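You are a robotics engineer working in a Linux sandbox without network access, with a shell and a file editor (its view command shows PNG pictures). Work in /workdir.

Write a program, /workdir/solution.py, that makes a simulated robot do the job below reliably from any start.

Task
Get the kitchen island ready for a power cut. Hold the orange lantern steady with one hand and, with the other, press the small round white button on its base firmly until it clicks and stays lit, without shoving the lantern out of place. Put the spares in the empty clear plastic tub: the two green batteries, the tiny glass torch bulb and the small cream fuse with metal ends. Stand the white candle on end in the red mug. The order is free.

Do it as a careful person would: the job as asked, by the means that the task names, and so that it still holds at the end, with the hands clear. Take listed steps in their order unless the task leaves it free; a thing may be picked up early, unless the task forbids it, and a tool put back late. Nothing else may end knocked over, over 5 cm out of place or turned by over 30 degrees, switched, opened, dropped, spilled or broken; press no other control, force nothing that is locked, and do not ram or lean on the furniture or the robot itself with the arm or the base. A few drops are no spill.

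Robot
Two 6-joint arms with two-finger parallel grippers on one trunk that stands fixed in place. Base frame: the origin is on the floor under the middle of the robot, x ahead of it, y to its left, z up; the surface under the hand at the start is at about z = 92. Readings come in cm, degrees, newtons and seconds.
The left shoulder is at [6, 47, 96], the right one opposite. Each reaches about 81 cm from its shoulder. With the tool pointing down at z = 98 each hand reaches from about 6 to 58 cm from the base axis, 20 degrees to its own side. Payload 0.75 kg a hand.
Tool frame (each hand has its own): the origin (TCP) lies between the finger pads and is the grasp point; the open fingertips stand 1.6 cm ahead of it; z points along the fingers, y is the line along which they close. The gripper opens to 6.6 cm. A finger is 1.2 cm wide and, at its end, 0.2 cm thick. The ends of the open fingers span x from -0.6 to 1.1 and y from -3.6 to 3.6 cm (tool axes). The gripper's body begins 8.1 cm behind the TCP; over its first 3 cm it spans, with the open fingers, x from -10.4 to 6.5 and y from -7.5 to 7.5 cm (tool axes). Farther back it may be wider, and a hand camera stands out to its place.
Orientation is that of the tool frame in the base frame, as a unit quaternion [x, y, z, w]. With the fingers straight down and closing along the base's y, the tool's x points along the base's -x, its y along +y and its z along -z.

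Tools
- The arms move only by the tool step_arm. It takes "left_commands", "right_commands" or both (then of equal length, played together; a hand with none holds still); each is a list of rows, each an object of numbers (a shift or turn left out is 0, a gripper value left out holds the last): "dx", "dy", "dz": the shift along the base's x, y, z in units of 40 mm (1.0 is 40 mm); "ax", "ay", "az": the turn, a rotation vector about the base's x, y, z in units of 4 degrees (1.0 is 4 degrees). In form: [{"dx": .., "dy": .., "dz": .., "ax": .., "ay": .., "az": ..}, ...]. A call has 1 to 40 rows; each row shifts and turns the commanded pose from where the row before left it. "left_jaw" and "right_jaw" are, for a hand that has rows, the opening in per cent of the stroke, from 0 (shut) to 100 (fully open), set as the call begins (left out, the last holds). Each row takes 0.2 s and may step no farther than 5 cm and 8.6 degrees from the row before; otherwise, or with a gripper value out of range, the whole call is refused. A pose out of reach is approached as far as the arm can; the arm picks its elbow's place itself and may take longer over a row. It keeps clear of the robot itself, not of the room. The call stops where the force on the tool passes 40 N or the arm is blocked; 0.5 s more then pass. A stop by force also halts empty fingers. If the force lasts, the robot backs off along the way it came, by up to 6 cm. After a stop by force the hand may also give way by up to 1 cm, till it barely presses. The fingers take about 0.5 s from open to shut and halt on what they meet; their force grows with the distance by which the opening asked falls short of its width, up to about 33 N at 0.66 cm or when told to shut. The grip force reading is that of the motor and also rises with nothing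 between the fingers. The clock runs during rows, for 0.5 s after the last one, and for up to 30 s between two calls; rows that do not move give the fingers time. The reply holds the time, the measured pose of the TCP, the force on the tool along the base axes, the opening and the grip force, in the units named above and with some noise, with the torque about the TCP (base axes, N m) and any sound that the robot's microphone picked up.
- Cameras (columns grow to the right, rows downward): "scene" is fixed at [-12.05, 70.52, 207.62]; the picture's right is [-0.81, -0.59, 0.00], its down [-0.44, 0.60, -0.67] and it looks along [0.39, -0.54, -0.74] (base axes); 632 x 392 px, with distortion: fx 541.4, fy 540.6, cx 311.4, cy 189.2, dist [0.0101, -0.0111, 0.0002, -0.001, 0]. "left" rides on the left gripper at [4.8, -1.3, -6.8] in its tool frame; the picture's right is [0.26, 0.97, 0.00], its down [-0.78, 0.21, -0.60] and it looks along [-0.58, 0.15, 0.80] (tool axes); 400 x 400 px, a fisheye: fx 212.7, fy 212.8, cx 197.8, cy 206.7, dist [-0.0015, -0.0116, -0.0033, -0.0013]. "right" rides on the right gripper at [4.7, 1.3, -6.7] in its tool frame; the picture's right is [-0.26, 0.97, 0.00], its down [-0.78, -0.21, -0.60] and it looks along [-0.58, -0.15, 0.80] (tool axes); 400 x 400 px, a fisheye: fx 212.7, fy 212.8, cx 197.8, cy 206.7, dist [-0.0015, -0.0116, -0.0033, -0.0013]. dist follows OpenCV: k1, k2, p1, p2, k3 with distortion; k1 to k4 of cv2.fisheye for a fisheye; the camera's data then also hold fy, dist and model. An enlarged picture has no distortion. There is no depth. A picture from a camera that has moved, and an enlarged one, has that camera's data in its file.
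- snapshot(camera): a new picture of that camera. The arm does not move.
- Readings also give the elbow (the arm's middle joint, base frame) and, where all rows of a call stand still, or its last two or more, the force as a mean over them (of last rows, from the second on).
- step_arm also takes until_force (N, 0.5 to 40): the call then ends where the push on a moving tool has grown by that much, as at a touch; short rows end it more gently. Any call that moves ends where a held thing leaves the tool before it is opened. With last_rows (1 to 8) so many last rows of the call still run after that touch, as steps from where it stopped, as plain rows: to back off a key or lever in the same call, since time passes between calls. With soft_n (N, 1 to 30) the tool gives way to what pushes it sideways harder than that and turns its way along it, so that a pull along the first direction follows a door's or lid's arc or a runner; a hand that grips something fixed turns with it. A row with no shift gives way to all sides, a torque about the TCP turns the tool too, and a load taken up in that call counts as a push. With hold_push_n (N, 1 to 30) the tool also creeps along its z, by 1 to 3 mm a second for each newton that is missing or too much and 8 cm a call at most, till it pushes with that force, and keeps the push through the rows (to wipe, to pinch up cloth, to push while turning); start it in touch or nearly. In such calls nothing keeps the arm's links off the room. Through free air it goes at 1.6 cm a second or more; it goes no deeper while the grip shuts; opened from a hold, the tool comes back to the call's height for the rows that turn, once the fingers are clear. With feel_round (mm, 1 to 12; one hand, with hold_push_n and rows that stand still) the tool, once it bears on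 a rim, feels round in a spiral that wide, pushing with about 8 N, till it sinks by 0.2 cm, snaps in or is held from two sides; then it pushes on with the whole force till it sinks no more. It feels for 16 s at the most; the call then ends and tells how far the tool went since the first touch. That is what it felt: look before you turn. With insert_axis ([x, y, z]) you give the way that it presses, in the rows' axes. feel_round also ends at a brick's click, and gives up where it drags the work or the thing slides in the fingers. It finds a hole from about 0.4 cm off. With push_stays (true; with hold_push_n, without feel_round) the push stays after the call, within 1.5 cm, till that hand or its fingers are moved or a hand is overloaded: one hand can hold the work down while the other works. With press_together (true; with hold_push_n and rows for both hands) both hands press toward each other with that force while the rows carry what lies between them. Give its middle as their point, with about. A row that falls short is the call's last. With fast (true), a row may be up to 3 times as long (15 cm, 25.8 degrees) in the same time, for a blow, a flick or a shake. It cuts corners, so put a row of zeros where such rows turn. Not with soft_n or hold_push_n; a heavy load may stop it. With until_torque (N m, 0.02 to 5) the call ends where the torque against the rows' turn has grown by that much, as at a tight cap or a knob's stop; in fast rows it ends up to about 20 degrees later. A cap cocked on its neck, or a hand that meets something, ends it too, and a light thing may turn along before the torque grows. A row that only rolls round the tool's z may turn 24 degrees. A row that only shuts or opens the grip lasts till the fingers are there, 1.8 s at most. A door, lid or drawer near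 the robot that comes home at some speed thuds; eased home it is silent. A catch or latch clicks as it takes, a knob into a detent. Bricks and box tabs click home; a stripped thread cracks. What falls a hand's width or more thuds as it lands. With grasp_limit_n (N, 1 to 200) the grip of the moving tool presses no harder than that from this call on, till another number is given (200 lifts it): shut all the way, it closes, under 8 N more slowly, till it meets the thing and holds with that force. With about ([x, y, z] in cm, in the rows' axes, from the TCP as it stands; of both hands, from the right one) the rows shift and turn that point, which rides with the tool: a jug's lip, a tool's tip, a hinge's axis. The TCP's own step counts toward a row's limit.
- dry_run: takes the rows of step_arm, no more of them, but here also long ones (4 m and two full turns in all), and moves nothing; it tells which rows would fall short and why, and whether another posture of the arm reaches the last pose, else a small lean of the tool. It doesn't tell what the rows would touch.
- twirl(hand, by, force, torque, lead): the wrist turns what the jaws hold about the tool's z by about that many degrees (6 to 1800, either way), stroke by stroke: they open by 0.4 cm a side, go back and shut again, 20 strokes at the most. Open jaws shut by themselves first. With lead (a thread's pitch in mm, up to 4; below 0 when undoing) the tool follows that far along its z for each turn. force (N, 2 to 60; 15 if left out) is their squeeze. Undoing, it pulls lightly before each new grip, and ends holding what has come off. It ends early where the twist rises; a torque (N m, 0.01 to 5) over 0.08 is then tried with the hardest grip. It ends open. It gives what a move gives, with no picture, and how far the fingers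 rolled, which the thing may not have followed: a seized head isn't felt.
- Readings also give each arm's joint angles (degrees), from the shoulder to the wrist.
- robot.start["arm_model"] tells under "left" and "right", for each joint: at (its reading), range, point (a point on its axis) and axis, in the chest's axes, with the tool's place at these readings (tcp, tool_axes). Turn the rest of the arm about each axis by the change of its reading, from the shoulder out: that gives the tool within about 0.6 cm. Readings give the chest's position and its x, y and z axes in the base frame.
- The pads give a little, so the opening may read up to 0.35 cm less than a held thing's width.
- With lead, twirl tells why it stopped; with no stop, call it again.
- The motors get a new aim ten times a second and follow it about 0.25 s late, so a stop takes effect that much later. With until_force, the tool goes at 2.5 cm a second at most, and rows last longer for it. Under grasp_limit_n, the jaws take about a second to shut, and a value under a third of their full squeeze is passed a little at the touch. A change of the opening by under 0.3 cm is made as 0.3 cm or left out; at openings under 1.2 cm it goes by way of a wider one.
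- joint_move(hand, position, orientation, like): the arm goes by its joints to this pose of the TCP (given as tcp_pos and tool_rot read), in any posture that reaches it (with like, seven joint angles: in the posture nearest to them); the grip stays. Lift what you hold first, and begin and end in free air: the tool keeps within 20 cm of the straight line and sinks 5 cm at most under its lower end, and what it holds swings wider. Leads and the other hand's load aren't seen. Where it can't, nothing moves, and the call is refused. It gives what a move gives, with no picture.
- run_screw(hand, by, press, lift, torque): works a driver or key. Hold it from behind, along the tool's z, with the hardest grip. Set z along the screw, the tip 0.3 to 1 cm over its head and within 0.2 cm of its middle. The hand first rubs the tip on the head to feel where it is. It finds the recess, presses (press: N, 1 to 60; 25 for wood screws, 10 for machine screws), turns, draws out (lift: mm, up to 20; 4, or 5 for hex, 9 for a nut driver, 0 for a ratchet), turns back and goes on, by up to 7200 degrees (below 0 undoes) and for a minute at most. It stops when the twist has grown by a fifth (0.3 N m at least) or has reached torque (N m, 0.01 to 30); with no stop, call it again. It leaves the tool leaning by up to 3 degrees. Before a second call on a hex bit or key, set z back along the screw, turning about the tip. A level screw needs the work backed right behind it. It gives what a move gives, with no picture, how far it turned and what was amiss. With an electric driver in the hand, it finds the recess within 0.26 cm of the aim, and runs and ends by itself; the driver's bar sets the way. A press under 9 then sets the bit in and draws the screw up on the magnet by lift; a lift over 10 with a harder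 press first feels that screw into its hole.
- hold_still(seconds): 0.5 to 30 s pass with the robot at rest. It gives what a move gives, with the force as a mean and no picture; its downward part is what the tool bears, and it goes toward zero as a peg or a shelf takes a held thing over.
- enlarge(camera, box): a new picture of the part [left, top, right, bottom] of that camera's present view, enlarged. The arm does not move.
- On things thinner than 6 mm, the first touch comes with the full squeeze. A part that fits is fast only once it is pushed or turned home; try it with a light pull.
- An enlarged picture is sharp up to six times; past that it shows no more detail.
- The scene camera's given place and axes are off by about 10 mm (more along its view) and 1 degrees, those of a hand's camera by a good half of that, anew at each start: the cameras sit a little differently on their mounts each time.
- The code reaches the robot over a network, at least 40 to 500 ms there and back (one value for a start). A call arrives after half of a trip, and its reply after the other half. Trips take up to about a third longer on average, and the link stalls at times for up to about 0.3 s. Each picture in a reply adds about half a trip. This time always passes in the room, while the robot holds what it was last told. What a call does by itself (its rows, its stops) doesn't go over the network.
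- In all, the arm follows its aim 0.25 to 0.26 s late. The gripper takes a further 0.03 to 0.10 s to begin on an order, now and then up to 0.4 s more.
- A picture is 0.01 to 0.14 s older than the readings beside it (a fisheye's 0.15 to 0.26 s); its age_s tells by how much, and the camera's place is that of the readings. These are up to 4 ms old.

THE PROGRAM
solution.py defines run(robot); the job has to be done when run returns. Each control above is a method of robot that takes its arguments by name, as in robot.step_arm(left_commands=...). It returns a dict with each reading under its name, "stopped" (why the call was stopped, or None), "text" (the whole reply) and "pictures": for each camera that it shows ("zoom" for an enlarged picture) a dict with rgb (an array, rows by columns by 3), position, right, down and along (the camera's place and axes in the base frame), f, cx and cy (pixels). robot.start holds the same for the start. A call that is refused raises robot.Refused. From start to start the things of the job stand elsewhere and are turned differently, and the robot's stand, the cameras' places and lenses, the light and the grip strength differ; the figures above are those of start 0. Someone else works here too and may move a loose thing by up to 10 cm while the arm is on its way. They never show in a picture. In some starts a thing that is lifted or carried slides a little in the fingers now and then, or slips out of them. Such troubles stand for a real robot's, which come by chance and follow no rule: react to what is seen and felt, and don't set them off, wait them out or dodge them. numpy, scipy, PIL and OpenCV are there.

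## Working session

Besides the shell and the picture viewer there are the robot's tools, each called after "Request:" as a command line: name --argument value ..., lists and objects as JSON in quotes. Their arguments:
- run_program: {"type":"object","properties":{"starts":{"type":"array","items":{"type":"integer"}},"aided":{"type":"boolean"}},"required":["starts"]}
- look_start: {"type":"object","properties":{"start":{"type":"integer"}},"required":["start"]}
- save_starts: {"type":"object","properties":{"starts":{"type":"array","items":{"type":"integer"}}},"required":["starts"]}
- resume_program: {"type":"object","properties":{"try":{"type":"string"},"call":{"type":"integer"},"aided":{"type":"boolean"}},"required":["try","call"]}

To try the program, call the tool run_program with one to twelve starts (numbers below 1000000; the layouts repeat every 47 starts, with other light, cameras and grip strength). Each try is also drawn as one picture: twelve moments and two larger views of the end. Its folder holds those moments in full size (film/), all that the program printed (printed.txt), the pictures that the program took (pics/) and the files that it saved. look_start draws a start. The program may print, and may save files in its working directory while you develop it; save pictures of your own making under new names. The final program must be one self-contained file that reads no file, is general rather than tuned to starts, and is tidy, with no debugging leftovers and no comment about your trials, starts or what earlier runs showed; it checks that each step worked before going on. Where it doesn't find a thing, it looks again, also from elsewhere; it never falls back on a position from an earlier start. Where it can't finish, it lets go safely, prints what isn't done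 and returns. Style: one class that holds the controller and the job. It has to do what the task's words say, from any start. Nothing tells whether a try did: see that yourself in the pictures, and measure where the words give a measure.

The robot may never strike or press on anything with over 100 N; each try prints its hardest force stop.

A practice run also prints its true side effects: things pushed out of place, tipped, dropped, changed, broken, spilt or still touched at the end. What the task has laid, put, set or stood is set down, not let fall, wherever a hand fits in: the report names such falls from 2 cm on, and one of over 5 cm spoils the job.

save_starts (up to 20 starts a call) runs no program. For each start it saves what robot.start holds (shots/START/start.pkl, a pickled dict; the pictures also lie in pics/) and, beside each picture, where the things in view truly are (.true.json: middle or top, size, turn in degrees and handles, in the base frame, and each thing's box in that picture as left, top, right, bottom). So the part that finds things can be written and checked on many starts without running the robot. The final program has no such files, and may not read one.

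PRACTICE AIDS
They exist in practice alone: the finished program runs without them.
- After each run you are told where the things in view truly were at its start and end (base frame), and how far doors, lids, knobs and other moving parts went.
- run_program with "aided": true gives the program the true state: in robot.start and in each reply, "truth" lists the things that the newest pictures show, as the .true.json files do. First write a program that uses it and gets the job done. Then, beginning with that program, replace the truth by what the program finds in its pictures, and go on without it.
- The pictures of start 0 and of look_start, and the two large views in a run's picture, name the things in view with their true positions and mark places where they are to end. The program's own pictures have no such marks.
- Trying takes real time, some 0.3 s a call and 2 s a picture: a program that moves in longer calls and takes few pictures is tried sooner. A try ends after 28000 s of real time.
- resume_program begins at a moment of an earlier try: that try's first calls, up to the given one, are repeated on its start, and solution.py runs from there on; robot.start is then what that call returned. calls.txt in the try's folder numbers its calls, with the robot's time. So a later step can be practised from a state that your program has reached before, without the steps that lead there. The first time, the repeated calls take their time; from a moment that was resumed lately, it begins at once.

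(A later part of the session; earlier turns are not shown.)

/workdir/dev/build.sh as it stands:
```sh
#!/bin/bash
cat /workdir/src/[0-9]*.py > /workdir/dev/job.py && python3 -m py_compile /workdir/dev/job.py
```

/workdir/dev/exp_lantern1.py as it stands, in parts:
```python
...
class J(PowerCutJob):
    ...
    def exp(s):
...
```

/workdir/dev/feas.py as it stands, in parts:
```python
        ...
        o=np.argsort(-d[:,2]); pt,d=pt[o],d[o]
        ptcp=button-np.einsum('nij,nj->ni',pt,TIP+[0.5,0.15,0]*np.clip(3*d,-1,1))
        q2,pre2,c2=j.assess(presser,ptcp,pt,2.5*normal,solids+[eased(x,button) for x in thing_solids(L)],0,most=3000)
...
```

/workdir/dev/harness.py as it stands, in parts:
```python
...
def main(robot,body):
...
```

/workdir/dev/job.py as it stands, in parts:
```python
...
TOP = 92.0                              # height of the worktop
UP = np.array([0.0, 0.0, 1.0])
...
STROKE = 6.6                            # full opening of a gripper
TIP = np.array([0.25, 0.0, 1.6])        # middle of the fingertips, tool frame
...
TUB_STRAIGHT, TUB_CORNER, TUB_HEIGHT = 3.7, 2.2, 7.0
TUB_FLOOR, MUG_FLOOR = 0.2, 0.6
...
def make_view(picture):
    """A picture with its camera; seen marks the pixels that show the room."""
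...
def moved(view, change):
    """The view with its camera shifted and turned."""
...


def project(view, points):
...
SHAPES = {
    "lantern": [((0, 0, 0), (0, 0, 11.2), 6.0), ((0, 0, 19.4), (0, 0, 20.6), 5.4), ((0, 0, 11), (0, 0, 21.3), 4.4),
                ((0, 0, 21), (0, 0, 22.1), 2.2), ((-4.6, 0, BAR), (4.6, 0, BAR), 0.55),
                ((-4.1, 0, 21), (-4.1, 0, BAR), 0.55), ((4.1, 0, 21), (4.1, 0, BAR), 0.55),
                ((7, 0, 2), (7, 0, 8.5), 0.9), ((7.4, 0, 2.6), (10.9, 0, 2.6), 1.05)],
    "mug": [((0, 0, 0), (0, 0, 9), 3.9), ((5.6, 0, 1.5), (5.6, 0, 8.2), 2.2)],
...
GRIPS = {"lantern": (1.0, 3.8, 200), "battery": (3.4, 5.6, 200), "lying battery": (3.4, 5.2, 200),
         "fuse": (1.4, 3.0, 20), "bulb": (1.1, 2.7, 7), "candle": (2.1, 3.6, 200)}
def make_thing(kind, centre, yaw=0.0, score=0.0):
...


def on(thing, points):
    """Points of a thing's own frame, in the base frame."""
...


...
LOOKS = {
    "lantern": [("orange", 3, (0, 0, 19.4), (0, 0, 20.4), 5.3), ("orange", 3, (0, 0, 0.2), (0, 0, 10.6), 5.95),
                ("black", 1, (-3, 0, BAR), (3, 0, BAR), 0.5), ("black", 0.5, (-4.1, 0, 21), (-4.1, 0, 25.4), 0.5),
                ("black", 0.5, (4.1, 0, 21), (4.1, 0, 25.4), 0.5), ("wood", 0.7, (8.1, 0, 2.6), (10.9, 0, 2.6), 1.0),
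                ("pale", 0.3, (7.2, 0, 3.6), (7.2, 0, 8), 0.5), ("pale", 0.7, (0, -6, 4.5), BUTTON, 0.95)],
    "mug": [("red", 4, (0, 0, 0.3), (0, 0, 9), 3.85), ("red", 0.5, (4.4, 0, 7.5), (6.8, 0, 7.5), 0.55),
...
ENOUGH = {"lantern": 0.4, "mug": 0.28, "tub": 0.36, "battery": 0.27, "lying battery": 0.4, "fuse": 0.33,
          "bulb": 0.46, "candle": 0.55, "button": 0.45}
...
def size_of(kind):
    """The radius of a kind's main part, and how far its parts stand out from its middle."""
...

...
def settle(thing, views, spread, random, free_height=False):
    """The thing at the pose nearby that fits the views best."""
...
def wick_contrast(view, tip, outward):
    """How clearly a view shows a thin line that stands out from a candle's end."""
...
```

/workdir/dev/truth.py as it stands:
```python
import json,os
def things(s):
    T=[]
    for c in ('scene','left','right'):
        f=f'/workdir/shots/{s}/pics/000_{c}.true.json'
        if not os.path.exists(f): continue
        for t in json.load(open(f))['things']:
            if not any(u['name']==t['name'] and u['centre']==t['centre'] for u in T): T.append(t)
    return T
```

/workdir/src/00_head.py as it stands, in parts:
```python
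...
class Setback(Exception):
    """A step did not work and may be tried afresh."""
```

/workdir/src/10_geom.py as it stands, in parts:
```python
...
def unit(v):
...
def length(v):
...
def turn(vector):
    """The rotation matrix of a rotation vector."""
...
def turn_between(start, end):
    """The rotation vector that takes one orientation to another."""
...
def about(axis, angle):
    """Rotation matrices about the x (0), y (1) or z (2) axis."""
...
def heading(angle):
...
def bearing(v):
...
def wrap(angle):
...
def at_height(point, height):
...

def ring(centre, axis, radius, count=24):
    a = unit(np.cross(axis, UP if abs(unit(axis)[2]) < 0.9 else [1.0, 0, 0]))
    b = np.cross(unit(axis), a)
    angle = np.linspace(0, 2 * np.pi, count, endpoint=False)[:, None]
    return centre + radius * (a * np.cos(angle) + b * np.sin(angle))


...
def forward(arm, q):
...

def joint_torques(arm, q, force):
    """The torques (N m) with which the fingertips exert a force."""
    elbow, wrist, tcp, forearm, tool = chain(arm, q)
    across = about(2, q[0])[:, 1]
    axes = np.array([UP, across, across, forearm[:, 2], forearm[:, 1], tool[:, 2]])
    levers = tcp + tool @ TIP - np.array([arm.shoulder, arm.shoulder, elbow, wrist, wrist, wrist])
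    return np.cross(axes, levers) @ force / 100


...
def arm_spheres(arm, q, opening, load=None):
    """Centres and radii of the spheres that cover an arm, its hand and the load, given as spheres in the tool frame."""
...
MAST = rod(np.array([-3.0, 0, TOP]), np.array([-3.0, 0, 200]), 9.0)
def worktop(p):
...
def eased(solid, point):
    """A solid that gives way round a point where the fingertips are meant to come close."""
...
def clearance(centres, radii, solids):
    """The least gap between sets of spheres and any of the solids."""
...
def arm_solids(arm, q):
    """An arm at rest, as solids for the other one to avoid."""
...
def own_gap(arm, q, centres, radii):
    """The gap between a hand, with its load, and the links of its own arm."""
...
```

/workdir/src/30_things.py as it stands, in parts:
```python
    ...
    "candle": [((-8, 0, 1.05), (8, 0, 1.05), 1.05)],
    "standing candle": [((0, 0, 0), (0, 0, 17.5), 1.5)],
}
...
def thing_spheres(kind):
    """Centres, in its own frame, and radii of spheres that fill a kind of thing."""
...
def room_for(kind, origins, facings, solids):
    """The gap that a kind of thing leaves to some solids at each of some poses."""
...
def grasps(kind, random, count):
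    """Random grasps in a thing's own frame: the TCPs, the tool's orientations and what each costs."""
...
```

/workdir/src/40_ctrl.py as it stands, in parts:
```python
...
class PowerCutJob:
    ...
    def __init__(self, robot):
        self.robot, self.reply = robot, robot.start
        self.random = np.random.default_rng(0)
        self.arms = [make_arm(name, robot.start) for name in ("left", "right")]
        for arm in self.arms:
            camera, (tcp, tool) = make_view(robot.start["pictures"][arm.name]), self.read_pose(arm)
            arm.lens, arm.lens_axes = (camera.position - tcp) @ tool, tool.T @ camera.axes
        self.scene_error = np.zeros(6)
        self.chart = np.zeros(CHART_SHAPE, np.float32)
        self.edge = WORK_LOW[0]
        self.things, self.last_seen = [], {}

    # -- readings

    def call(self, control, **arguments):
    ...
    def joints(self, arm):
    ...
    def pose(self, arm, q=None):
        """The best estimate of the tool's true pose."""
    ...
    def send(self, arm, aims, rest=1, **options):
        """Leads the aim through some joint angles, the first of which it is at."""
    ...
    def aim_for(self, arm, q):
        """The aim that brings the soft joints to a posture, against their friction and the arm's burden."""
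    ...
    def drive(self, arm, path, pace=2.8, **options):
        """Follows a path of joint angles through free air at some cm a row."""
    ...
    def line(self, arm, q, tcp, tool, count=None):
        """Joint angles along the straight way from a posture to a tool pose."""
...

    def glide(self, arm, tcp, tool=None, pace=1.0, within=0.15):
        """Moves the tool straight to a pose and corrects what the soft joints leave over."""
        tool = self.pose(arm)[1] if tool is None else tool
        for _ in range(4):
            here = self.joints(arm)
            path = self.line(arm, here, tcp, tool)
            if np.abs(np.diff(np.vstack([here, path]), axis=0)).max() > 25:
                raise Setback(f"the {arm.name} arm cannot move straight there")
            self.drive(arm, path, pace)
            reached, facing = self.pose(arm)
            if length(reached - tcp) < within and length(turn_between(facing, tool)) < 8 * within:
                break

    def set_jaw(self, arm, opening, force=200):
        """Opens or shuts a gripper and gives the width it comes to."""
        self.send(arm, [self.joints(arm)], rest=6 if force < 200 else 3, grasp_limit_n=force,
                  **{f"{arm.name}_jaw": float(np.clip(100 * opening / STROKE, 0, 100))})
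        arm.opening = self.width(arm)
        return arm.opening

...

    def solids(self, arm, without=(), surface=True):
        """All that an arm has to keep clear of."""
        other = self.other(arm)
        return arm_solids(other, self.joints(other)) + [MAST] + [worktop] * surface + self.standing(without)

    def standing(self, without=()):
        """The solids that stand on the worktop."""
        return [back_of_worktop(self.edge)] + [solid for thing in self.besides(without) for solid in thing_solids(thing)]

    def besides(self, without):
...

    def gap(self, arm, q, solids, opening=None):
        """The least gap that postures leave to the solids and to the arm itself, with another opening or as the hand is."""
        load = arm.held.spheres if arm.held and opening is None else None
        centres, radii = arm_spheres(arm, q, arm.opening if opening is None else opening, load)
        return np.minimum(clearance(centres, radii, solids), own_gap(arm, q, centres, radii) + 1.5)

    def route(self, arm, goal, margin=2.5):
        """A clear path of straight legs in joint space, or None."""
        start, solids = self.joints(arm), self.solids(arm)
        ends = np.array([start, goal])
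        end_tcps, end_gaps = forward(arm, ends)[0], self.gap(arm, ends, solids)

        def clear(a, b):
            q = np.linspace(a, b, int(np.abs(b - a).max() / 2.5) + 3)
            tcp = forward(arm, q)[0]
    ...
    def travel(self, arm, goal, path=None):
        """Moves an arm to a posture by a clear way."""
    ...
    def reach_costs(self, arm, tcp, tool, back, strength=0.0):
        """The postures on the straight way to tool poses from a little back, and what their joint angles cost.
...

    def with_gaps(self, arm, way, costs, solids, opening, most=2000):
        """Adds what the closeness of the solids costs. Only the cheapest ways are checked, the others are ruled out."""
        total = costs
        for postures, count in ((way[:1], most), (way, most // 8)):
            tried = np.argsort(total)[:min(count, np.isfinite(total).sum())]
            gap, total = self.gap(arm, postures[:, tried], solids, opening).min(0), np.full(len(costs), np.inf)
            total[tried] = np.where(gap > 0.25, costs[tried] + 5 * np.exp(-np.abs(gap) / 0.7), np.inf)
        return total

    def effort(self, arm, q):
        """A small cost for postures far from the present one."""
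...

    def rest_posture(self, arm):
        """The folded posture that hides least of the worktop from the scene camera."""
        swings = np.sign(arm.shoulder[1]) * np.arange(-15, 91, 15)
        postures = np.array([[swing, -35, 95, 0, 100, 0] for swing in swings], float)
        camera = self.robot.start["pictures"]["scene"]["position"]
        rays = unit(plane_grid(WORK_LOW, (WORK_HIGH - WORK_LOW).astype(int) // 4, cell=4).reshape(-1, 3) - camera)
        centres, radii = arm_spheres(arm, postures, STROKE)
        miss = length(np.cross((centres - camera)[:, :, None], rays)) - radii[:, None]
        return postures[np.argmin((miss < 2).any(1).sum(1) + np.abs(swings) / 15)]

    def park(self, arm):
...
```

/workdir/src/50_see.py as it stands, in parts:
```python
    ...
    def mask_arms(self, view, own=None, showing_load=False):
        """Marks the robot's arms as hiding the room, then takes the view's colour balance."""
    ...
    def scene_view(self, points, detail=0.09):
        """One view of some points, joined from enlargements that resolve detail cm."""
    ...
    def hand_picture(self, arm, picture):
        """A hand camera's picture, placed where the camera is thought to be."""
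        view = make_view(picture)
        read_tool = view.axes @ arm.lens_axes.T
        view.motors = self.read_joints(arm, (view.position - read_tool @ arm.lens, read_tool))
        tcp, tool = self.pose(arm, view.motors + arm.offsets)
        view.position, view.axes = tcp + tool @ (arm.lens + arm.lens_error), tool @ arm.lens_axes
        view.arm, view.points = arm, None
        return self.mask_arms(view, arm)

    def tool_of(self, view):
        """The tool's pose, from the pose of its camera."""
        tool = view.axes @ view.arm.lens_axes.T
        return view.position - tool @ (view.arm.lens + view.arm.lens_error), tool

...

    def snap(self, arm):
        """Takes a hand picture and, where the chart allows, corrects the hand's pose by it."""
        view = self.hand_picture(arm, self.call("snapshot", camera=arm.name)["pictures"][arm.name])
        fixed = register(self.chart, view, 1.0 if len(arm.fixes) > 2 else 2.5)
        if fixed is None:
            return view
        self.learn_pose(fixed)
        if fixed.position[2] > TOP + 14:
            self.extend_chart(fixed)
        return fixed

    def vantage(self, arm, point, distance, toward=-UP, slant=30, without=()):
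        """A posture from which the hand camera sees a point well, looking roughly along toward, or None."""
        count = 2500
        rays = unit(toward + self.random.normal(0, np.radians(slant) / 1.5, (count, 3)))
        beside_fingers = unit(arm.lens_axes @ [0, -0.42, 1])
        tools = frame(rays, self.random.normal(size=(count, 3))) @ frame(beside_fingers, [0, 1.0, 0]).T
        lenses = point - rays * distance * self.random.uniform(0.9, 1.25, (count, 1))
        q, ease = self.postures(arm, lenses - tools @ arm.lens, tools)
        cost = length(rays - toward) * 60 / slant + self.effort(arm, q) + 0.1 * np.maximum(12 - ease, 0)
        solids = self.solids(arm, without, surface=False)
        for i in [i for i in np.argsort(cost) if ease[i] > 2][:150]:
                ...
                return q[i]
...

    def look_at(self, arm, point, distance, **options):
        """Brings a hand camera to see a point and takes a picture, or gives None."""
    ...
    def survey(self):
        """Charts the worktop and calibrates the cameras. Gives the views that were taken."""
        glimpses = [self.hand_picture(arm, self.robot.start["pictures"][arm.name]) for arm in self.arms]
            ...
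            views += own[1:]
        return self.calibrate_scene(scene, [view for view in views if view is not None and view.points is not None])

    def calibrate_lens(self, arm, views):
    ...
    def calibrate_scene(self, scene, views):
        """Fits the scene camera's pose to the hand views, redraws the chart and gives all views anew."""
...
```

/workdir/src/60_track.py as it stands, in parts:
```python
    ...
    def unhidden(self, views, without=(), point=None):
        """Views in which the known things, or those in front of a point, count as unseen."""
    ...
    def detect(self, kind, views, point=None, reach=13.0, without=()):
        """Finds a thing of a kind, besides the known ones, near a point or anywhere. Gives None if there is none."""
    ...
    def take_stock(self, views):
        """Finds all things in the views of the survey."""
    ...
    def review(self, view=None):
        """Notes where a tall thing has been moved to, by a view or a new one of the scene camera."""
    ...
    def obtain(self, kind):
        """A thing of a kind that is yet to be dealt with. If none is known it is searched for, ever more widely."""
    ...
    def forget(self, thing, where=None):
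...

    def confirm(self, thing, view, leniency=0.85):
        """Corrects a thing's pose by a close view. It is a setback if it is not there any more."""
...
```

View /workdir/start0/pics/000_scene.png

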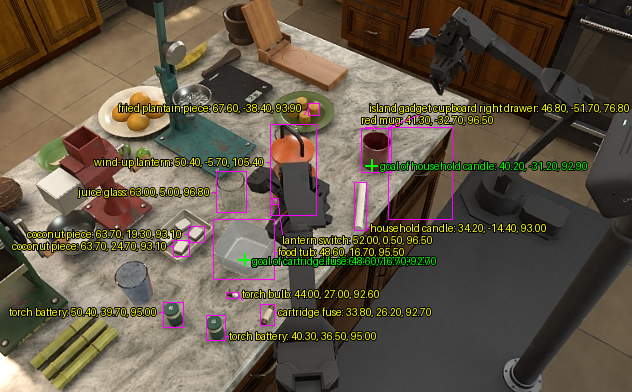

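```bash
cd /workdir; cat dev/tab.py; python3 - <<'E'
import sys; sys.path.insert(0,'dev')
import truth
N={'wind-up lantern':'L','torch battery':'B','food tub':'T','torch bulb':'b','cartridge fuse':'f','household candle':'C','red mug':'M'}
for s in range(34):
    T=truth.things(s)
    print(s,' '.join(f"{N[t['name']]}({t['centre'][0]:.0f},{t['centre'][1]:.0f}"+(f",{t['yaw']:.0f}" if N[t['name']] in 'LC' else '')+")" for t in sorted(T,key=lambda t:t['name']) if t['name'] in N))
import json
for t in truth.things(0): print(json.dumps(t)[:330])
E
```

```text
import json,glob,pickle,numpy as np,collections
allt={}
for s in range(47):
    T=[]
    for c in ('scene','left','right'):
        try: d=json.load(open(f'shots/{s}/pics/000_{c}.true.json'))
        except: continue
        for t in d['things']:
            if not any(u['name']==t['name'] and u['centre']==t['centre'] for u in T): T.append(t)
    if T: allt[s]=T
names=collections.Counter(t['name'] for T in allt.values() for t in T)
print(names)
for n in ['wind-up lantern','lantern switch','lantern crank','food tub','torch battery','torch bulb','cartridge fuse','household candle','red mug','juice glass']:
    print(n)
    for s,T in allt.items():
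        print('  ',s,' | '.join(f"{t['centre']} {t.get('yaw',t.get('axis'))} {t.get('size','') if n in('red mug','food tub','wind-up lantern','household candle') else ''} {t.get('tilt','') or ''}" for t in T if t['name']==n))
0 f(34,26) T(49,17) C(34,-14,-152) M(41,-33) B(40,36) B(50,40) b(44,27) L(50,-6,166)
1 f(42,35) T(54,20) C(42,-0,-170) M(54,-24) B(47,47) B(55,50) L(55,-3,-120)
2 f(36,26) T(52,12) C(36,-22,180) M(43,-38) B(37,9) B(46,27) b(32,4) L(49,-12,57)
3 f(36,20) T(55,16) C(44,-20,71) M(50,-32) B(45,41) B(51,31) b(41,15) L(56,-4,176)
4 f(33,12) T(52,9) C(34,-20,157) M(44,-39) B(37,24) B(45,37) b(34,-2) L(48,-21,67)
5 f(38,35) T(55,31) C(39,-11,-155) M(45,-30) B(39,43) B(45,43) b(57,18) L(50,7,-100)
6 f(55,21) T(66,15) C(52,-10,-174) M(62,-43) B(48,37) B(58,26) b(54,14) L(64,-10,-77)
7 f(53,44) T(55,34) C(46,-10,22) M(60,-23) B(43,43) B(62,56) b(51,24) L(61,9,178)
8 f(52,15) T(51,27) C(50,-26,16) M(62,-34) B(50,43) B(65,35) b(41,15) L(55,-1,3)
9 f(42,34) T(63,18) C(47,-7,-177) M(44,-32) B(56,30) B(52,43) b(52,25) L(58,-9,4)
10 f(36,6) T(54,6) C(39,-18,-4) M(51,-41) B(38,13) B(59,26) b(40,0) L(50,-12,-44)
11 f(46,28) T(58,27) C(40,-9,-12) M(54,-29) B(40,40) B(49,49) b(47,9) L(55,-5,-174)
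12 f(37,2) T(51,-2) C(37,-35,130) M(38,-50) B(43,17) B(53,16) b(36,-10) L(49,-19,138)
13 f(33,25) T(52,20) C(34,-15,-14) M(41,-34) B(38,32) B(43,38) b(35,5) L(50,-11,-70)
14 f(45,11) T(46,-10) C(35,-45,150) M(52,-56) B(50,19) B(46,26) b(39,0) L(58,-27,176)
15 f(49,31) T(65,16) C(52,-24,-178) M(64,-35) B(68,27) B(59,41) b(54,8) L(53,-6,-114)
16 f(46,2) T(58,6) C(38,-23,176) M(54,-37) B(39,25) B(48,12) b(47,-9) L(53,-20,109)
17 f(40,4) T(53,1) C(39,-40,-178) M(51,-38) B(44,20) B(36,15) b(32,-2) L(46,-19,122)
18 f(37,21) T(56,10) C(51,-33,-75) M(53,-46) B(44,29) B(49,22) b(38,-7) L(55,-17,-110)
19 f(45,10) T(54,7) C(38,-33,176) M(55,-27) B(48,28) B(58,19) b(43,-11) L(54,-10,58)
20 f(42,28) T(59,24) C(43,-16,162) M(59,-20) B(53,36) B(56,44) b(42,7) L(57,4,-120)
21 f(44,5) T(56,9) C(42,-35,158) M(54,-33) B(37,14) B(58,27) b(39,-4) L(53,-15,-4)
22 f(36,17) T(48,8) C(38,-17,0) M(49,-38) B(40,26) B(53,24) b(33,1) L(48,-13,66)
23 f(56,21) T(53,4) C(50,-28,91) M(46,-38) B(40,27) B(52,27) b(36,-2) L(50,-10,-1)
24 f(32,-9) T(50,0) C(37,-22,-175) M(44,-49) B(34,1) B(45,25) b(39,6) L(48,-19,106)
25 f(33,26) T(52,14) C(33,-17,-169) M(44,-41) B(38,14) B(45,34) b(51,3) L(47,-8,-148)
26 f(50,10) T(55,-1) C(39,-35,165) M(50,-36) B(40,7) B(49,32) b(41,-4) L(52,-21,98)
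27 f(38,12) T(53,4) C(40,-35,-37) M(56,-34) B(44,29) B(58,31) b(40,4) L(53,-18,172)
28 f(31,24) T(50,20) C(34,-7,164) M(45,-33) B(37,39) B(54,31) b(47,11) L(49,-10,-177)
29 f(47,10) T(65,20) C(52,-25,20) M(59,-44) B(60,32) B(54,31) b(46,18) L(62,-2,-35)
30 f(41,9) T(51,9) C(37,-16,174) M(52,-44) B(44,34) B(47,25) b(33,18) L(49,-20,146)
31 f(38,32) T(54,10) C(41,-14,-60) M(49,-34) B(40,19) B(60,23) b(44,3) L(56,-5,-174)
32 f(37,13) T(56,16) C(37,-17,-3) M(49,-34) B(36,19) B(52,44) b(37,4) L(48,-2,24)
33 f(45,20) T(55,20) C(37,-3,179) M(55,-20) B(57,30) B(42,39) b(38,14) L(56,-4,-174)
{"name": "wind-up lantern", "centre": [50.4, -5.7, 105.4], "size": [12.0, 12.0, 26.8], "yaw": 166.0, "tilt": 0, "foot_top_z": [92.0, 118.8], "handles": [[50.4, -5.7, 118.2]], "box": [270, 124, 316, 215]}
{"name": "lantern switch", "centre": [52.0, 0.5, 96.5], "handles": [[52.0, 0.8, 96.5]], "moves": "slides", "axis": [-0.25, -0.97, 0.0], "now": -0.0, "shut_open": [0.0, 0.4], "box": [272, 198, 278, 204]}
{"name": "torch battery", "centre": [40.3, 36.5, 95.0], "size": [3.4, 3.4, 6.1], "yaw": -170.0, "tilt": 0, "foot_top_z": [92.0, 98.1], "box": [206, 315, 225, 340]}
{"name": "food tub", "centre": [48.6, 16.7, 95.5], "size": [12.0, 12.0, 7.0], "yaw": -78.0, "tilt": 0, "foot_top_z": [92.0, 99.0], "box": [213, 219, 274, 279]}
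{"name": "torch battery", "centre": [50.4, 39.7, 95.0], "size": [3.4, 3.4, 6.1], "yaw": 106.0, "tilt": 0, "foot_top_z": [92.0, 98.1], "box": [163, 302, 183, 327]}
{"name": "torch bulb", "centre": [44.0, 27.0, 92.6], "size": [1.2, 2.8, 1.2], "yaw": -65.0, "tilt": 0, "foot_top_z": [92.0, 93.2], "box": [226, 292, 238, 298]}
{"name": "cartridge fuse", "centre": [33.8, 26.2, 92.7], "size": [1.4, 5.0, 1.4], "yaw": 15.0, "tilt": 0, "foot_top_z": [92.0, 93.4], "box": [260, 304, 274, 325]}
{"name": "household candle", "centre": [34.2, -14.4, 93.0], "size": [2.1, 16.0, 2.1], "yaw": -152.0, "tilt": 0, "foot_top_z": [92.0, 94.1], "box": [354, 182, 366, 230]}
{"name": "red mug", "centre": [41.3, -32.7, 96.5], "size": [11.7, 7.8, 9.0], "yaw": -53.0, "tilt": 0, "foot_top_z": [92.0, 101.0], "handles": [[44.4, -36.8, 97.1]], "box": [361, 128, 391, 172]}
{"name": "lantern crank", "centre": [41.8, -3.5, 95.5], "handles": [[41.2, -3.4, 94.6]], "moves": "turns", "axis": [0.97, -0.25, 0.0], "pivot": [44.5, -4.2, 99.8], "now": 0.0, "shut_open": [0.0, 360.0]}
{"name": "island gadget cupboard right drawer", "centre": [46.8, -51.7, 76.8], "handles": [[29.5, -51.6, 78.4]], "moves": "slides", "axis": [-1.0, 0.0, 0.0], "now": 0.0, "shut_open": [0.0, 30.0], "box": [388, 127, 452, 219]}
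{"name": "coconut piece", "centre": [63.7, 19.3, 93.1], "size": [3.4, 2.8, 1.5], "yaw": 96.0, "tilt": 0, "foot_top_z": [92.4, 93.9], "box": [188, 226, 204, 242]}
{"name": "juice glass", "centre": [63.0, 5.0, 96.8], "size": [7.4, 7.2, 9.5], "yaw": 90.0, "tilt": 0, "foot_top_z": [92.0, 101.5], "box": [216, 171, 246, 212]}
{"name": "coconut piece", "centre": [63.7, 24.7, 93.1], "size": [3.4, 2.8, 1.5], "yaw": 105.0, "tilt": 0, "foot_top_z": [92.4, 93.9], "box": [173, 240, 189, 256]}
{"name": "fried plantain piece", "centre": [67.6, -38.4, 93.9], "size": [3.6, 3.6, 2.8], "yaw": 90.0, "tilt": 0, "foot_top_z": [92.5, 95.3], "box": [308, 103, 319, 115]}
```

```bash
cd /workdir; python3 - <<'E'
import re
def sub(f,a,b,n=1):
    s=open(f).read(); assert s.count(a)>=1,(f,a[:60]); open(f,'w').write(s.replace(a,b) if n==0 else s.replace(a,b,n))
def between(f,a,b,new):
    s=open(f).read(); i=s.index(a); j=s.index(b,i); open(f,'w').write(s[:i]+new+s[j:])
F='src/40_ctrl.py'
between(F,'    def glide(','    def set_jaw(','''    def glide(self, arm, tcp, tool, within=0.15):
        """Moves the tool straight to a pose, leg by leg, and corrects what the soft joints leave over."""
        for _ in range(len(self.line(arm, self.joints(arm), tcp, tool)) // 3 + 4):
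            here = self.joints(arm)
            path = self.line(arm, here, tcp, tool)[:3]
            if np.abs(np.diff(np.vstack([here, path]), axis=0)).max() > 25:
                raise Setback(f"the {arm.name} arm cannot move straight there")
            self.drive(arm, path, pace=1.0)
            reached, facing = self.pose(arm)
            if length(reached - self.pose(arm, path[-1])[0]) > 1.8:
                self.send(arm, [self.aim_for(arm, path[-1]), arm.aim])
                raise Setback(f"something is in the {arm.name} hand's way")
            if length(reached - tcp) < within and length(turn_between(facing, tool)) < 8 * within:
                break

    def withdraw(self, arm):
        """Takes a hand back out the way it went in."""
        way_out, arm.way_out = arm.way_out, None
        if way_out:
            self.glide(arm, *way_out, within=0.8)

''')
between(F,'    def solids(','    def standing(','''    def solids(self, arm, without=()):
        """All that an arm has to keep clear of, but for the worktop."""
        other = self.other(arm)
        return arm_solids(other, self.joints(other)) + [MAST] + self.standing(without)

''')
between(F,'    def gap(','    def route(','''    def gap(self, arm, q, solids, opening=None):
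        """The least gap that postures leave to the solids, the worktop and the arm itself.

        The hand counts as it is, or as empty if an opening is given. Its fingertips may near the worktop.
        """
        load = arm.held.spheres if arm.held and opening is None else None
        centres, radii = arm_spheres(arm, q, arm.opening if opening is None else opening, load)
        surface = eased(worktop, forward(arm, q)[0][..., None, :])
        return np.minimum(clearance(centres, radii, solids + [surface]), own_gap(arm, q, centres, radii) + 1.5)

''')
between(F,'    def with_gaps(','    def rest_posture(','''    def with_gaps(self, arm, way, costs, solids, opening, most=1500):
        """Adds what the closeness of the solids costs. Only some of the cheaper ways are checked and stay in."""
        tried = np.argsort(costs + 2 * self.random.gumbel(size=len(costs)))[:min(most, np.isfinite(costs).sum())]
        gap = np.zeros(len(costs))
        gap[tried] = np.inf
        for q in way:
            tried = tried[gap[tried] > 0.25]
            gap[tried] = np.minimum(gap[tried], self.gap(arm, q[tried], solids, opening))
        return np.where(gap > 0.25, costs + 5 * np.exp(-np.abs(gap) / 0.7), np.inf)

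''')
sub(F,'''        self.things, self.last_seen = [], {}
''','''        self.things, self.last_seen = [], {}
        self.lantern_place, self.clicked = None, False
''')
sub('src/10_geom.py','''def joint_torques(''','''def effort(start, end):
    """A small cost for going from one posture to another, most for bending the wrist the other way."""
    return np.abs(end - start) @ [1, 1, 1, 1, 1, 0.6] / 100 + (start[..., 4] * end[..., 4] < 0)


def joint_torques(''')
sub('src/10_geom.py','''def ring(''','''def among(options, index):
    """Some or one of a set of options, whose properties are arrays."""
    return SimpleNamespace(**{name: values[index] for name, values in vars(options).items()})


def cheapest(plans):
    """The cheapest of some plans, or None if none is possible."""
    return min((plan for plan in plans if plan and np.isfinite(plan.cost)), key=lambda plan: plan.cost, default=None)


def ring(''')
S='src/50_see.py'
sub(S,"self.effort(arm, q)","effort(self.joints(arm), q)")
sub(S,"solids = self.solids(arm, without, surface=False)","solids = self.solids(arm, without)")
sub(S,'''        read_tool = view.axes @ arm.lens_axes.T
''','''        view.read_axes, read_tool = view.axes, view.axes @ arm.lens_axes.T
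''')
sub(S,'''    def tool_of(''','''    def magnified(self, view, point, radius):
        """An enlargement round a point of the view that a hand camera has just taken."""
        half = np.clip(radius * view.focal[0] / length(point - view.position), 34, 150)
        middle = np.clip(project(view, point), half, view.rgb.shape[0] - half)
        box = np.round(np.r_[middle - half, middle + half]).astype(int).tolist()
        zoom = make_view(self.call("enlarge", camera=view.arm.name, box=box)["pictures"]["zoom"])
        zoom.position, zoom.axes = view.position, view.axes @ view.read_axes.T @ zoom.axes
        return self.mask_arms(zoom, view.arm)

    def tool_of(''')
sub(S,'''    def snap(self, arm):
        """Takes a hand picture and, where the chart allows, corrects the hand's pose by it."""
        view = self.hand_picture(arm, self.call("snapshot", camera=arm.name)["pictures"][arm.name])
''','''    def glance(self, arm):
        return self.hand_picture(arm, self.call("snapshot", camera=arm.name)["pictures"][arm.name])

    def snap(self, arm):
        """Takes a hand picture and, where the chart allows, corrects the hand's pose by it."""
        view = self.glance(arm)
''')
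sub(S,'''        """Charts the worktop and calibrates the cameras. Gives the views that were taken."""''','''        """Charts the worktop, calibrates the cameras and finds the things."""''')
sub(S,'''        return self.calibrate_scene(scene, [view for view in views if view is not None and view.points is not None])
''','''        self.take_stock(self.calibrate_scene(scene, [view for view in views if view and view.points is not None]))
''')
T='src/60_track.py'
s=open(T).read(); i=s.index('    def confirm(')
open(T,'w').write(s[:i]+'''    def confirm(self, thing, views, free_height=False):
        """Corrects a thing's pose by close views. It is a setback if it is not there any more."""
        without = [thing] + [other for other in self.things if other.home and thing.kind == "tub"]
        views = [view for view in views if view]
        found = settle(thing, self.unhidden(views, without, thing.centre), 0.7, self.random, free_height)
        if found.score > 0.85 * ENOUGH[thing.kind] and length(found.centre - thing.centre) < 2.5:
            thing.centre, thing.yaw = found.centre, found.yaw
            return
        found = self.detect(thing.kind, views, thing.centre, without=without)
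        if found:
            thing.centre, thing.yaw = found.centre, found.yaw
            raise Setback(f"the {thing.kind} has moved")
        self.forget(thing)
        raise Setback(f"the {thing.kind} is not where it was")

    def overview(self, thing):
        """An enlargement of a thing from the scene camera."""
        reach, height = size_of(thing.kind)[1] + 3, max(part[3][2] for part in LOOKS[thing.kind]) + 2
        return self.scene_view(thing.centre + [[x, y, z] for x in (-reach, reach) for y in (-reach, reach) for z in (0, height)],
                               detail=0.13)

    def find_wick(self, candle):
        """Looks at both ends of the candle and turns its frame so that x points to the wick."""
        clarity = []
        for side in (1, -1):
            tip = on(candle, [8 * side, 0, 1.05])
            arm = min(self.arms, key=lambda arm: length(arm.shoulder - tip))
            self.park(self.other(arm))
            view = self.look_at(arm, tip, 15, slant=20, without=[candle])
            if view is None:
                raise Setback("the candle's end cannot be seen")
            self.confirm(candle, [view])
            tip = on(candle, [8 * side, 0, 1.05])
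            clarity.append(wick_contrast(self.magnified(view, tip, 2.5), tip, side * heading(candle.yaw)))
        candle.yaw = wrap(candle.yaw + 180 * (clarity[1] > clarity[0]))
''')
E
cat > src/70_carry.py <<'E'

    # -- picking and placing

    def tub_places(self, kind, tub, count):
        """Random poses for a spare in the tub, what each costs and the way up from it."""
        small = kind in ("fuse", "bulb")
        drop = 3.8 * self.random.random(count) ** 4
        facings = about(2, self.random.uniform(0, 360, count)) @ turn(small * self.random.normal(0, 10, (count, 3)))
        centres, radii = thing_spheres(kind)
        lowest = ((centres @ np.swapaxes(facings, 1, 2))[..., 2] - radii).min(1) if small else 0
        origins = on(tub, np.c_[self.random.uniform(-4, 4, (count, 2)), TUB_FLOOR + drop - lowest])
        room = room_for(kind, origins - drop[:, None] * UP, facings, self.standing()[1:])
        costs = (0.8 if small else 3) * drop + 3 * (drop > 1.3) + 4 * np.exp(-np.abs(room) / 0.5)
        return origins, facings, np.where(room > 0.25, costs, np.inf), (TUB_HEIGHT + 2.5 - drop[:, None]) * UP

    def mug_places(self, kind, mug, count):
        """Random poses for the candle on its foot in the mug, what each costs and the way up from it."""
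        facings = about(2, self.random.uniform(0, 360, count)) @ about(1, -90)
        origins = mug.centre + MUG_FLOOR * UP - facings @ SHAPES[kind][0][0]
        return origins, facings, np.zeros(count), np.tile(10.5 * UP, (count, 1))

    def worktop_places(self, kind, taker, count):
        """Random poses on the free worktop, best where an arm can take the thing up easily, with costs and ways up."""
        origins = np.c_[self.edge + self.random.uniform(6, 22, count), self.random.uniform(-45, 45, count), np.full(count, TOP)]
        facings = about(2, self.random.uniform(0, 360, count))
        room = room_for(kind, origins, facings, self.standing() + [lambda p: p[..., 0] - self.edge + 1])
        costs = 6 * np.exp(-np.abs(room) / 3) + np.maximum(length(origins - taker.shoulder) - 45, 0) / 2
        return origins, facings, np.where(room > 2, costs, np.inf), np.tile(7 * UP, (count, 1))

    def rate_grasps(self, arm, thing, solids, strength=0.0, count=4000):
        """The possible ones of some random grasps, in the thing's own frame, with their ways in and their costs."""
        tcp, tool, cost = grasps(thing.kind, self.random, count)
        back, facing = 7 * unit(UP - tool[:, 2, 1, None] * tool[..., 1] - tool[..., 2]), about(2, thing.yaw)
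        way, reach = self.reach_costs(arm, on(thing, tcp), facing @ tool, back @ facing.T, strength)
        cost = self.with_gaps(arm, way, cost + reach, solids, GRIPS[thing.kind][1])
        return among(SimpleNamespace(tcp=tcp, tool=tool, back=back, way=way.swapaxes(0, 1), cost=cost), np.isfinite(cost))

    def plan_place(self, arm, thing, grasp, target, count=20000):
        """The cheapest way to set a thing down with one of some grasps.

        The target is the tub, the mug, or an arm that is to find the thing on the worktop.
        """
        if not len(grasp.cost):
            return None
        grasp = among(grasp, np.arange(count) % len(grasp.cost))
        places = {"tub": self.tub_places, "mug": self.mug_places}.get(getattr(target, "kind", None), self.worktop_places)
        origin, facing, cost, back = places(thing.kind, target, count)
        tcp, tool = origin + np.einsum("nij,nj->ni", facing, grasp.tcp), facing @ grasp.tool
        way, reach = self.reach_costs(arm, tcp, tool, back)
        cost = self.with_gaps(arm, way, grasp.cost + cost + reach + effort(grasp.way[:, -1], way[-1]),
                              self.solids(arm, [thing]), GRIPS[thing.kind][0] + 1)
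        best = cost.argmin()
        return SimpleNamespace(arm=arm, grasp=among(grasp, best), origin=origin[best], facing=facing[best], tcp=tcp[best],
                               tool=tool[best], back=back[best], posture=way[-1, best], cost=cost[best])

    def grip(self, arm, thing, grasp):
        """Closes in on a thing, checking its place on the way, and shuts the fingers on it."""
        width, opening, force = GRIPS[thing.kind]
        if abs(self.width(arm) - opening) > 0.3:
            self.set_jaw(arm, opening)
        self.travel(arm, grasp.way[-1])
        for share in (0.45, 0):
            self.confirm(thing, [self.snap(arm)], free_height=thing.kind == "lantern")
            tool = about(2, thing.yaw) @ grasp.tool
            arm.way_out = on(thing, grasp.tcp + grasp.back), tool
            self.glide(arm, on(thing, grasp.tcp + share * grasp.back), tool)
        if not -0.5 < self.set_jaw(arm, 0, force) - width < 0.4:
            self.set_jaw(arm, opening)
            raise Setback(f"the grip on the {thing.kind} failed")
        centres, radii = thing_spheres(thing.kind)
        arm.held = SimpleNamespace(thing=thing, grasp=grasp, width=arm.opening,
                                   spheres=np.c_[(centres - grasp.tcp) @ grasp.tool, radii])
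        self.things = self.besides([thing])

    def check_grip(self, arm):
        """It is a setback if the fingers have lost what they held."""
        if arm.held and self.width(arm) < 0.55 * arm.held.width:
            thing, arm.held, arm.burden = arm.held.thing, None, np.zeros(3)
            arm.opening = self.width(arm)
            self.forget(thing, self.pose(arm)[0])
            raise Setback(f"the {thing.kind} has slipped out of the {arm.name} hand")

    def lower(self, arm, tcp, tool, beyond):
        """Lowers a load to a pose, or up to some cm beyond it, until it is felt to rest."""
        self.glide(arm, tcp + 1.6 * UP, tool)
        lag = 0
        while lag < 0.3 and self.pose(arm)[0][2] > tcp[2] - beyond:
            height = self.pose(arm)[0][2] - 0.3
            self.drive(arm, self.line(arm, self.joints(arm), np.r_[tcp[:2], height], tool), pace=0.3)
            lag = max(lag + self.pose(arm)[0][2] - height - 0.08, 0)
        self.check_grip(arm)

    def release(self, arm, opening):
        """Lets go of the held thing where it is, notes its pose and takes the hand away."""
        (tcp, tool), thing, grasp = self.pose(arm), arm.held.thing, arm.held.grasp
        facing = tool @ grasp.tool.T
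        thing.centre, thing.yaw = at_height(tcp - facing @ grasp.tcp, 0), bearing(facing[:, 0])
        self.set_jaw(arm, opening)
        arm.held = None
        self.things.append(thing)
        self.withdraw(arm)

    def put(self, arm, target):
        """Sets the held thing down at a target, and tells whether there was a way to."""
        thing, grasp = arm.held.thing, among(arm.held.grasp, None)
        grasp.way = self.joints(arm)[None, None]
        place = cheapest([self.plan_place(arm, thing, grasp, target)])
        if place is None:
            return False
        self.travel(arm, place.posture)
        views, tcp = [self.snap(arm)], place.tcp
        if target not in self.arms:
            before = target.centre
            self.confirm(target, views + [self.overview(target)] * (target.kind == "mug"))
            tcp = tcp + target.centre - before
        self.check_grip(arm)
        self.glide(arm, tcp + place.back, place.tool, within=0.3)
        arm.way_out = tcp + place.back, place.tool
        self.lower(arm, tcp, place.tool, beyond=1.0 if thing.kind == "candle" else 0.3)
        self.release(arm, STROKE if thing.kind == "candle" else GRIPS[thing.kind][0] + 1)
        return True

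    def pick(self, thing, targets):
        """Takes a thing up so that it can be set down at the first possible one of some targets."""
        if thing.kind == "candle":
            self.find_wick(thing)
        options = [self.rate_grasps(arm, thing, self.solids(arm)) for arm in self.arms]
        for target in targets:
            plan = cheapest(self.plan_place(arm, thing, grasp, target) for arm, grasp in zip(self.arms, options))
            if plan:
                self.park(self.other(plan.arm))
                self.grip(plan.arm, thing, plan.grasp)
                self.withdraw(plan.arm)
                self.check_grip(plan.arm)
                return plan.arm
        raise Setback(f"no hand can take the {thing.kind}")

    def deliver(self, kind, container):
        """Brings a thing into a container, by way of the worktop if that needs another grip or the other arm."""
        container = self.obtain(container)
        taker = min(self.arms, key=lambda arm: length(arm.shoulder - container.centre))
        arm = next((arm for arm in self.arms if arm.held), None) or self.pick(self.obtain(kind), [container, taker])
        thing = arm.held.thing
        if not self.put(arm, container):
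            self.put(arm, taker)
            raise Setback(f"the {kind} has to be gripped anew")
        thing.home = True
        if kind == "candle":
            thing.kind, thing.centre = "standing candle", container.centre
        self.check_contents(arm, container)

    def check_contents(self, arm, container):
        """Looks from above where the things in a container have come to rest."""
        view = self.snap(arm)
        for thing in self.things:
            if thing.home and container.kind == "tub" and thing.kind != "standing candle":
                found = self.detect(thing.kind, [view], container.centre, reach=7, without=[thing, container])
                if found:
                    thing.centre, thing.yaw = found.centre, found.yaw
E
cat > src/90_main.py <<'E'

    # -- the job as a whole

    def recover(self):
        """Brings the hands clear of the things and the empty ones to rest, and looks for things that have moved."""
        self.call("hold_still", seconds=1.0)
        for arm in self.arms:
            self.check_grip(arm)
            self.withdraw(arm)
        for arm in self.arms:
            if not arm.held:
                self.park(arm)
        self.review()

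    def attempt(self, step, *arguments, tries=8):
        """Carries out a step, afresh after each setback, and tells whether it worked."""
        for _ in range(tries):
            try:
                if self.things:
                    self.recover()
                step(*arguments)
                return True
            except (Setback, self.robot.Refused) as trouble:
                print(f"Setback: {trouble}.")
        return False

    def run(self):
        self.attempt(self.survey)
        for kind in ("fuse", "bulb", "battery", "battery"):
            self.attempt(self.deliver, kind, "tub")
        self.attempt(self.deliver, "candle", "mug")
        self.attempt(self.recover)
E
grep -n "target not in self.arms" src/70_carry.py; dev/build.sh; sed -n 1,30p runs/013_start11/log.txt; grep -c . runs/013_start11/calls.txt; sed -n 1,8p runs/013_start11/calls.txt
```

```text
112:        if target not in self.arms:
scene [ 0.52 -0.73 -1.93 -0.19 -0.16  0.41] edge 33.92
left 5.724433763512559 inf [-40.77  34.79  50.19 -64.5   22.32 -23.55] [ 60.06  73.2   11.23 -70.43 120.84 -75.38] -0.8593572826361712
right 2.98091461709498 1.1746865155661856 [ 48.68  23.82  58.31 -44.04  39.2  -94.97] [-35.76  33.28  73.43 133.57 -32.06  12.93] -0.7565166302694903
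tool [ 0.87  0.34 -0.35]
reg False
width 0.97
  truth gripped [([55.1, -4.7, 105.4], -174.0, 0)] [-0.0]
reg True
('push', 6) [ 0.05 -0.01 -0.02] [-0.32 -0.   -0.36] dq [ 0.1   0.29 -0.49 -0.27  0.62 -0.01] [-6.  -9.5  5. ]
('push', 12) [ 0.05 -0.05 -0.01] [-0.59 -0.19 -0.45] dq [ 0.15  0.26 -0.4  -0.67  0.69  0.07] [-1.7 -3.1 16.1]
('push', 17) [ 0.03 -0.08 -0.05] [-1.18 -0.27 -0.42] dq [ 0.19  0.28 -0.44 -0.72  0.96 -0.44] [-5.4 -6.  20.4]
  truth pushed [([55.1, -4.7, 105.4], -175.0, 0)] [-0.0]
blob [ 0.08 -0.16] 3.56
friction [0.78 1.1  0.97 0.56 0.88 0.65] [0.79 1.06 0.77 0.7  0.42 0.89] [-0.1  -0.99  0.04]
press 0 [ 0.07 -0.76  0.23] [ 0.21 -1.02 -6.2 ] [ 0.03 -0.06 -0.09]
press 1 [ 0.03 -0.56  0.57] [ 2.62 -4.45 -4.7 ] [ 0.03 -0.06 -0.09]
press 2 [-0.   -0.32  0.86] [ 0.55 -2.86 -1.2 ] [ 0.04 -0.05 -0.1 ]
press 3 [-0.01 -0.14  1.05] [ 8.54 -9.08  0.2 ] [ 0.03 -0.06 -0.11]
press 4 [0.17 0.26 1.01] [ 12.04 -11.49   1.9 ] [ 0.04 -0.06 -0.12]
press 5 [-0.04  0.46  0.96] [ 12.04 -11.59   3.9 ] [ 0.11 -0.15 -0.2 ]
  truth  [([55.2, -4.9, 105.4], -177.0, 0)] [0.0]
press 6 [-0.28  0.59  0.94] [ 8.62 -9.36  8.2 ] [ 0.14 -0.19 -0.37]
press 7 [-0.46  0.69  0.95] [ 0.22 -5.42 12.1 ] [ 0.15 -0.18 -0.52]
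  truth  [([55.4, -5.1, 105.4], -179.0, 0)] [0.01]
press 8 [ 0.01  1.08 -0.9 ] [-1.24 -2.38  4.6 ] [ 0.25 -0.2  -0.91]
press 9 [ 0.05  1.11 -0.94] [ 14.68 -12.86   0.6 ] [ 0.27 -0.22 -0.92]
  truth  [([55.5, -5.5, 105.4], 175.0, 0)] [-0.0]
press 10 [-0.23  1.11 -0.65] [ 13.76 -12.75  -1.1 ] [ 0.28 -0.23 -0.92]
press 11 [-0.23  1.15 -0.6 ] [ 10.97 -10.68  -1.3 ] [ 0.3  -0.25 -0.93]
  truth  [([55.5, -5.5, 105.4], 174.0, 0)] [-0.0]
94
1 4.0 s step_arm
2 5.8 s step_arm
3 5.8 s enlarge
4 5.9 s enlarge
5 6.0 s enlarge
6 6.0 s enlarge
7 6.1 s enlarge
8 6.2 s enlarge
```

```bash
cd /workdir; sed -i 's/        if target not in self.arms:/        if hasattr(target, "kind"):/' src/70_carry.py; dev/build.sh
cat > dev/aid.py <<'E'
from job import *
KINDS={'wind-up lantern':'lantern','torch battery':'battery','food tub':'tub','torch bulb':'bulb','cartridge fuse':'fuse','household candle':'candle','red mug':'mug'}
def from_truth(T):
    out=[]
    for t in T:
        k=KINDS.get(t['name'])
        if not k: continue
        c=np.array(t['centre'],float); yaw=t['yaw']
        if k=='mug': c=c-heading(yaw)*1.95
        if k in('bulb','fuse','candle'): yaw+=90
        if k=='candle' and t.get('tilt',0)>90: yaw+=180
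        if k=='bulb': yaw+=180
        th=make_thing(k,at_height(c,0),wrap(yaw)); th.z=c[2]; th.tilt=t.get('tilt'); out.append(th)
    return out
E
cat > dev/trace.py <<'E'
"""Development only: a job that logs what it does, beside the truth where there is one."""
import sys,time,pickle; sys.path.insert(0,'/workdir/dev')
import job
from job import *
import harness, aid
def name(x):
    if isinstance(x,SimpleNamespace): return getattr(x,'kind',None) or getattr(x,'name','*')
    return x if isinstance(x,(str,int,float)) else '.'
def brief(t): return f'{t.kind}({t.centre[0]:.1f},{t.centre[1]:.1f},{t.centre[2]-TOP:.1f},{t.yaw:.0f})'
class Traced(PowerCutJob):
    depth=0; truth=[]; raw=[]
    def say(s,*a): print(f'{len(s.robot.log)-1:4d} {s.robot.t:6.0f}s'+' '*s.depth,*a)
    def call(s,control,**k):
        r=super().call(control,**k)
        if r.get('truth') and r.get('pictures'): s.raw=r['truth']; s.truth=aid.from_truth(r['truth'])
        return r
    def true(s,thing):
        T=[t for t in s.truth if t.kind==thing.kind.split()[-1]]
        if not T: return '-'
        t=min(T,key=lambda t:length(t.centre-thing.centre)); d=thing.centre-t.centre
        return f'err({d[0]:.1f},{d[1]:.1f},{wrap(thing.yaw-t.yaw):.0f}) z{t.z-TOP:.1f} t{t.tilt}'
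    def confirm(s,thing,views,**k):
        b=brief(thing)
        try: super().confirm(thing,views,**k)
        finally: s.say('confirm',b,'->',brief(thing),f'{s.score:.2f}','reg' if getattr(views[0],'points',None) is not None else 'UNREG',s.true(thing))
    def take_stock(s,views):
        super().take_stock(views); s.truth=aid.from_truth(s.robot.start.get('truth',[]))
        s.say('stock',len(views),'views; edge',s.edge,'scene',s.scene_error)
        for t in s.things: s.say('  ',brief(t),f'{t.score:.2f}',s.true(t))
        for v in views: v.cues={}
        pickle.dump(dict(views=views,edge=s.edge,things=s.things),open('survey.pkl','wb'))
    def set_jaw(s,arm,opening,*a):
        w=super().set_jaw(arm,opening,*a); p,R=s.pose(arm); s.say('jaw',arm.name,opening,'->',w,'F',s.reply[arm.name+'_finger_force'],'tip',p+R@TIP-TOP*UP,'z',R[:,2],'q',s.joints(arm).round(0)); return w
    def detect(s,kind,*a,**k):
        t=super().detect(kind,*a,**k)
        if s.depth>2 or s.robot.t>70: s.say('detect',kind,t and (brief(t),round(t.score,2),s.true(t)))
        return t
    def plan_place(s,arm,thing,grasp,target,**k):
        p=super().plan_place(arm,thing,grasp,target,**k)
        s.say('plan',arm.name,len(grasp.cost),'grasps ->',name(target),p and f'{p.cost:.1f} at {p.origin-TOP*UP} z {p.tool[:,2]}'); return p
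    def lower(s,arm,tcp,*a,**k):
        super().lower(arm,tcp,*a,**k); s.say('lowered',s.pose(arm)[0]-tcp,'width',s.width(arm))
def wrapped(m):
    f=getattr(Traced,m)
    def g(s,*a,**k):
        s.say(m,*[name(x) for x in a]); s.depth+=1
        try: return f(s,*a,**k)
        finally: s.depth-=1
    setattr(Traced,m,g)
for m in 'deliver pick put grip release find_wick check_contents recover stroke light_lantern restore_lantern press hold'.split():
    if hasattr(Traced,m): wrapped(m)
_settle=job.settle
def settle(*a,**k):
    t=_settle(*a,**k)
    if sys._getframe(1).f_code.co_name=='confirm': Traced.score=t.score
    return t
job.settle=settle
_w=job.wick_contrast
def wick(*a): c=_w(*a); print('      wick',round(float(c),3)); return c
job.wick_contrast=wick
E
cat > solution.py <<'E'
import sys; sys.path.insert(0,'/workdir/dev')
import trace_job, harness
def run(robot): harness.main(robot,lambda r: trace_job.Traced(r).run())
E
mv dev/trace.py dev/trace_job.py; cd dev; python3 -c "import trace_job"; rm -f ../runs/00[2-7]*/log.pkl; df -h /workdir | tail -1
```

```text
/dev/vda        252G  2.0G   80G   3% /
```

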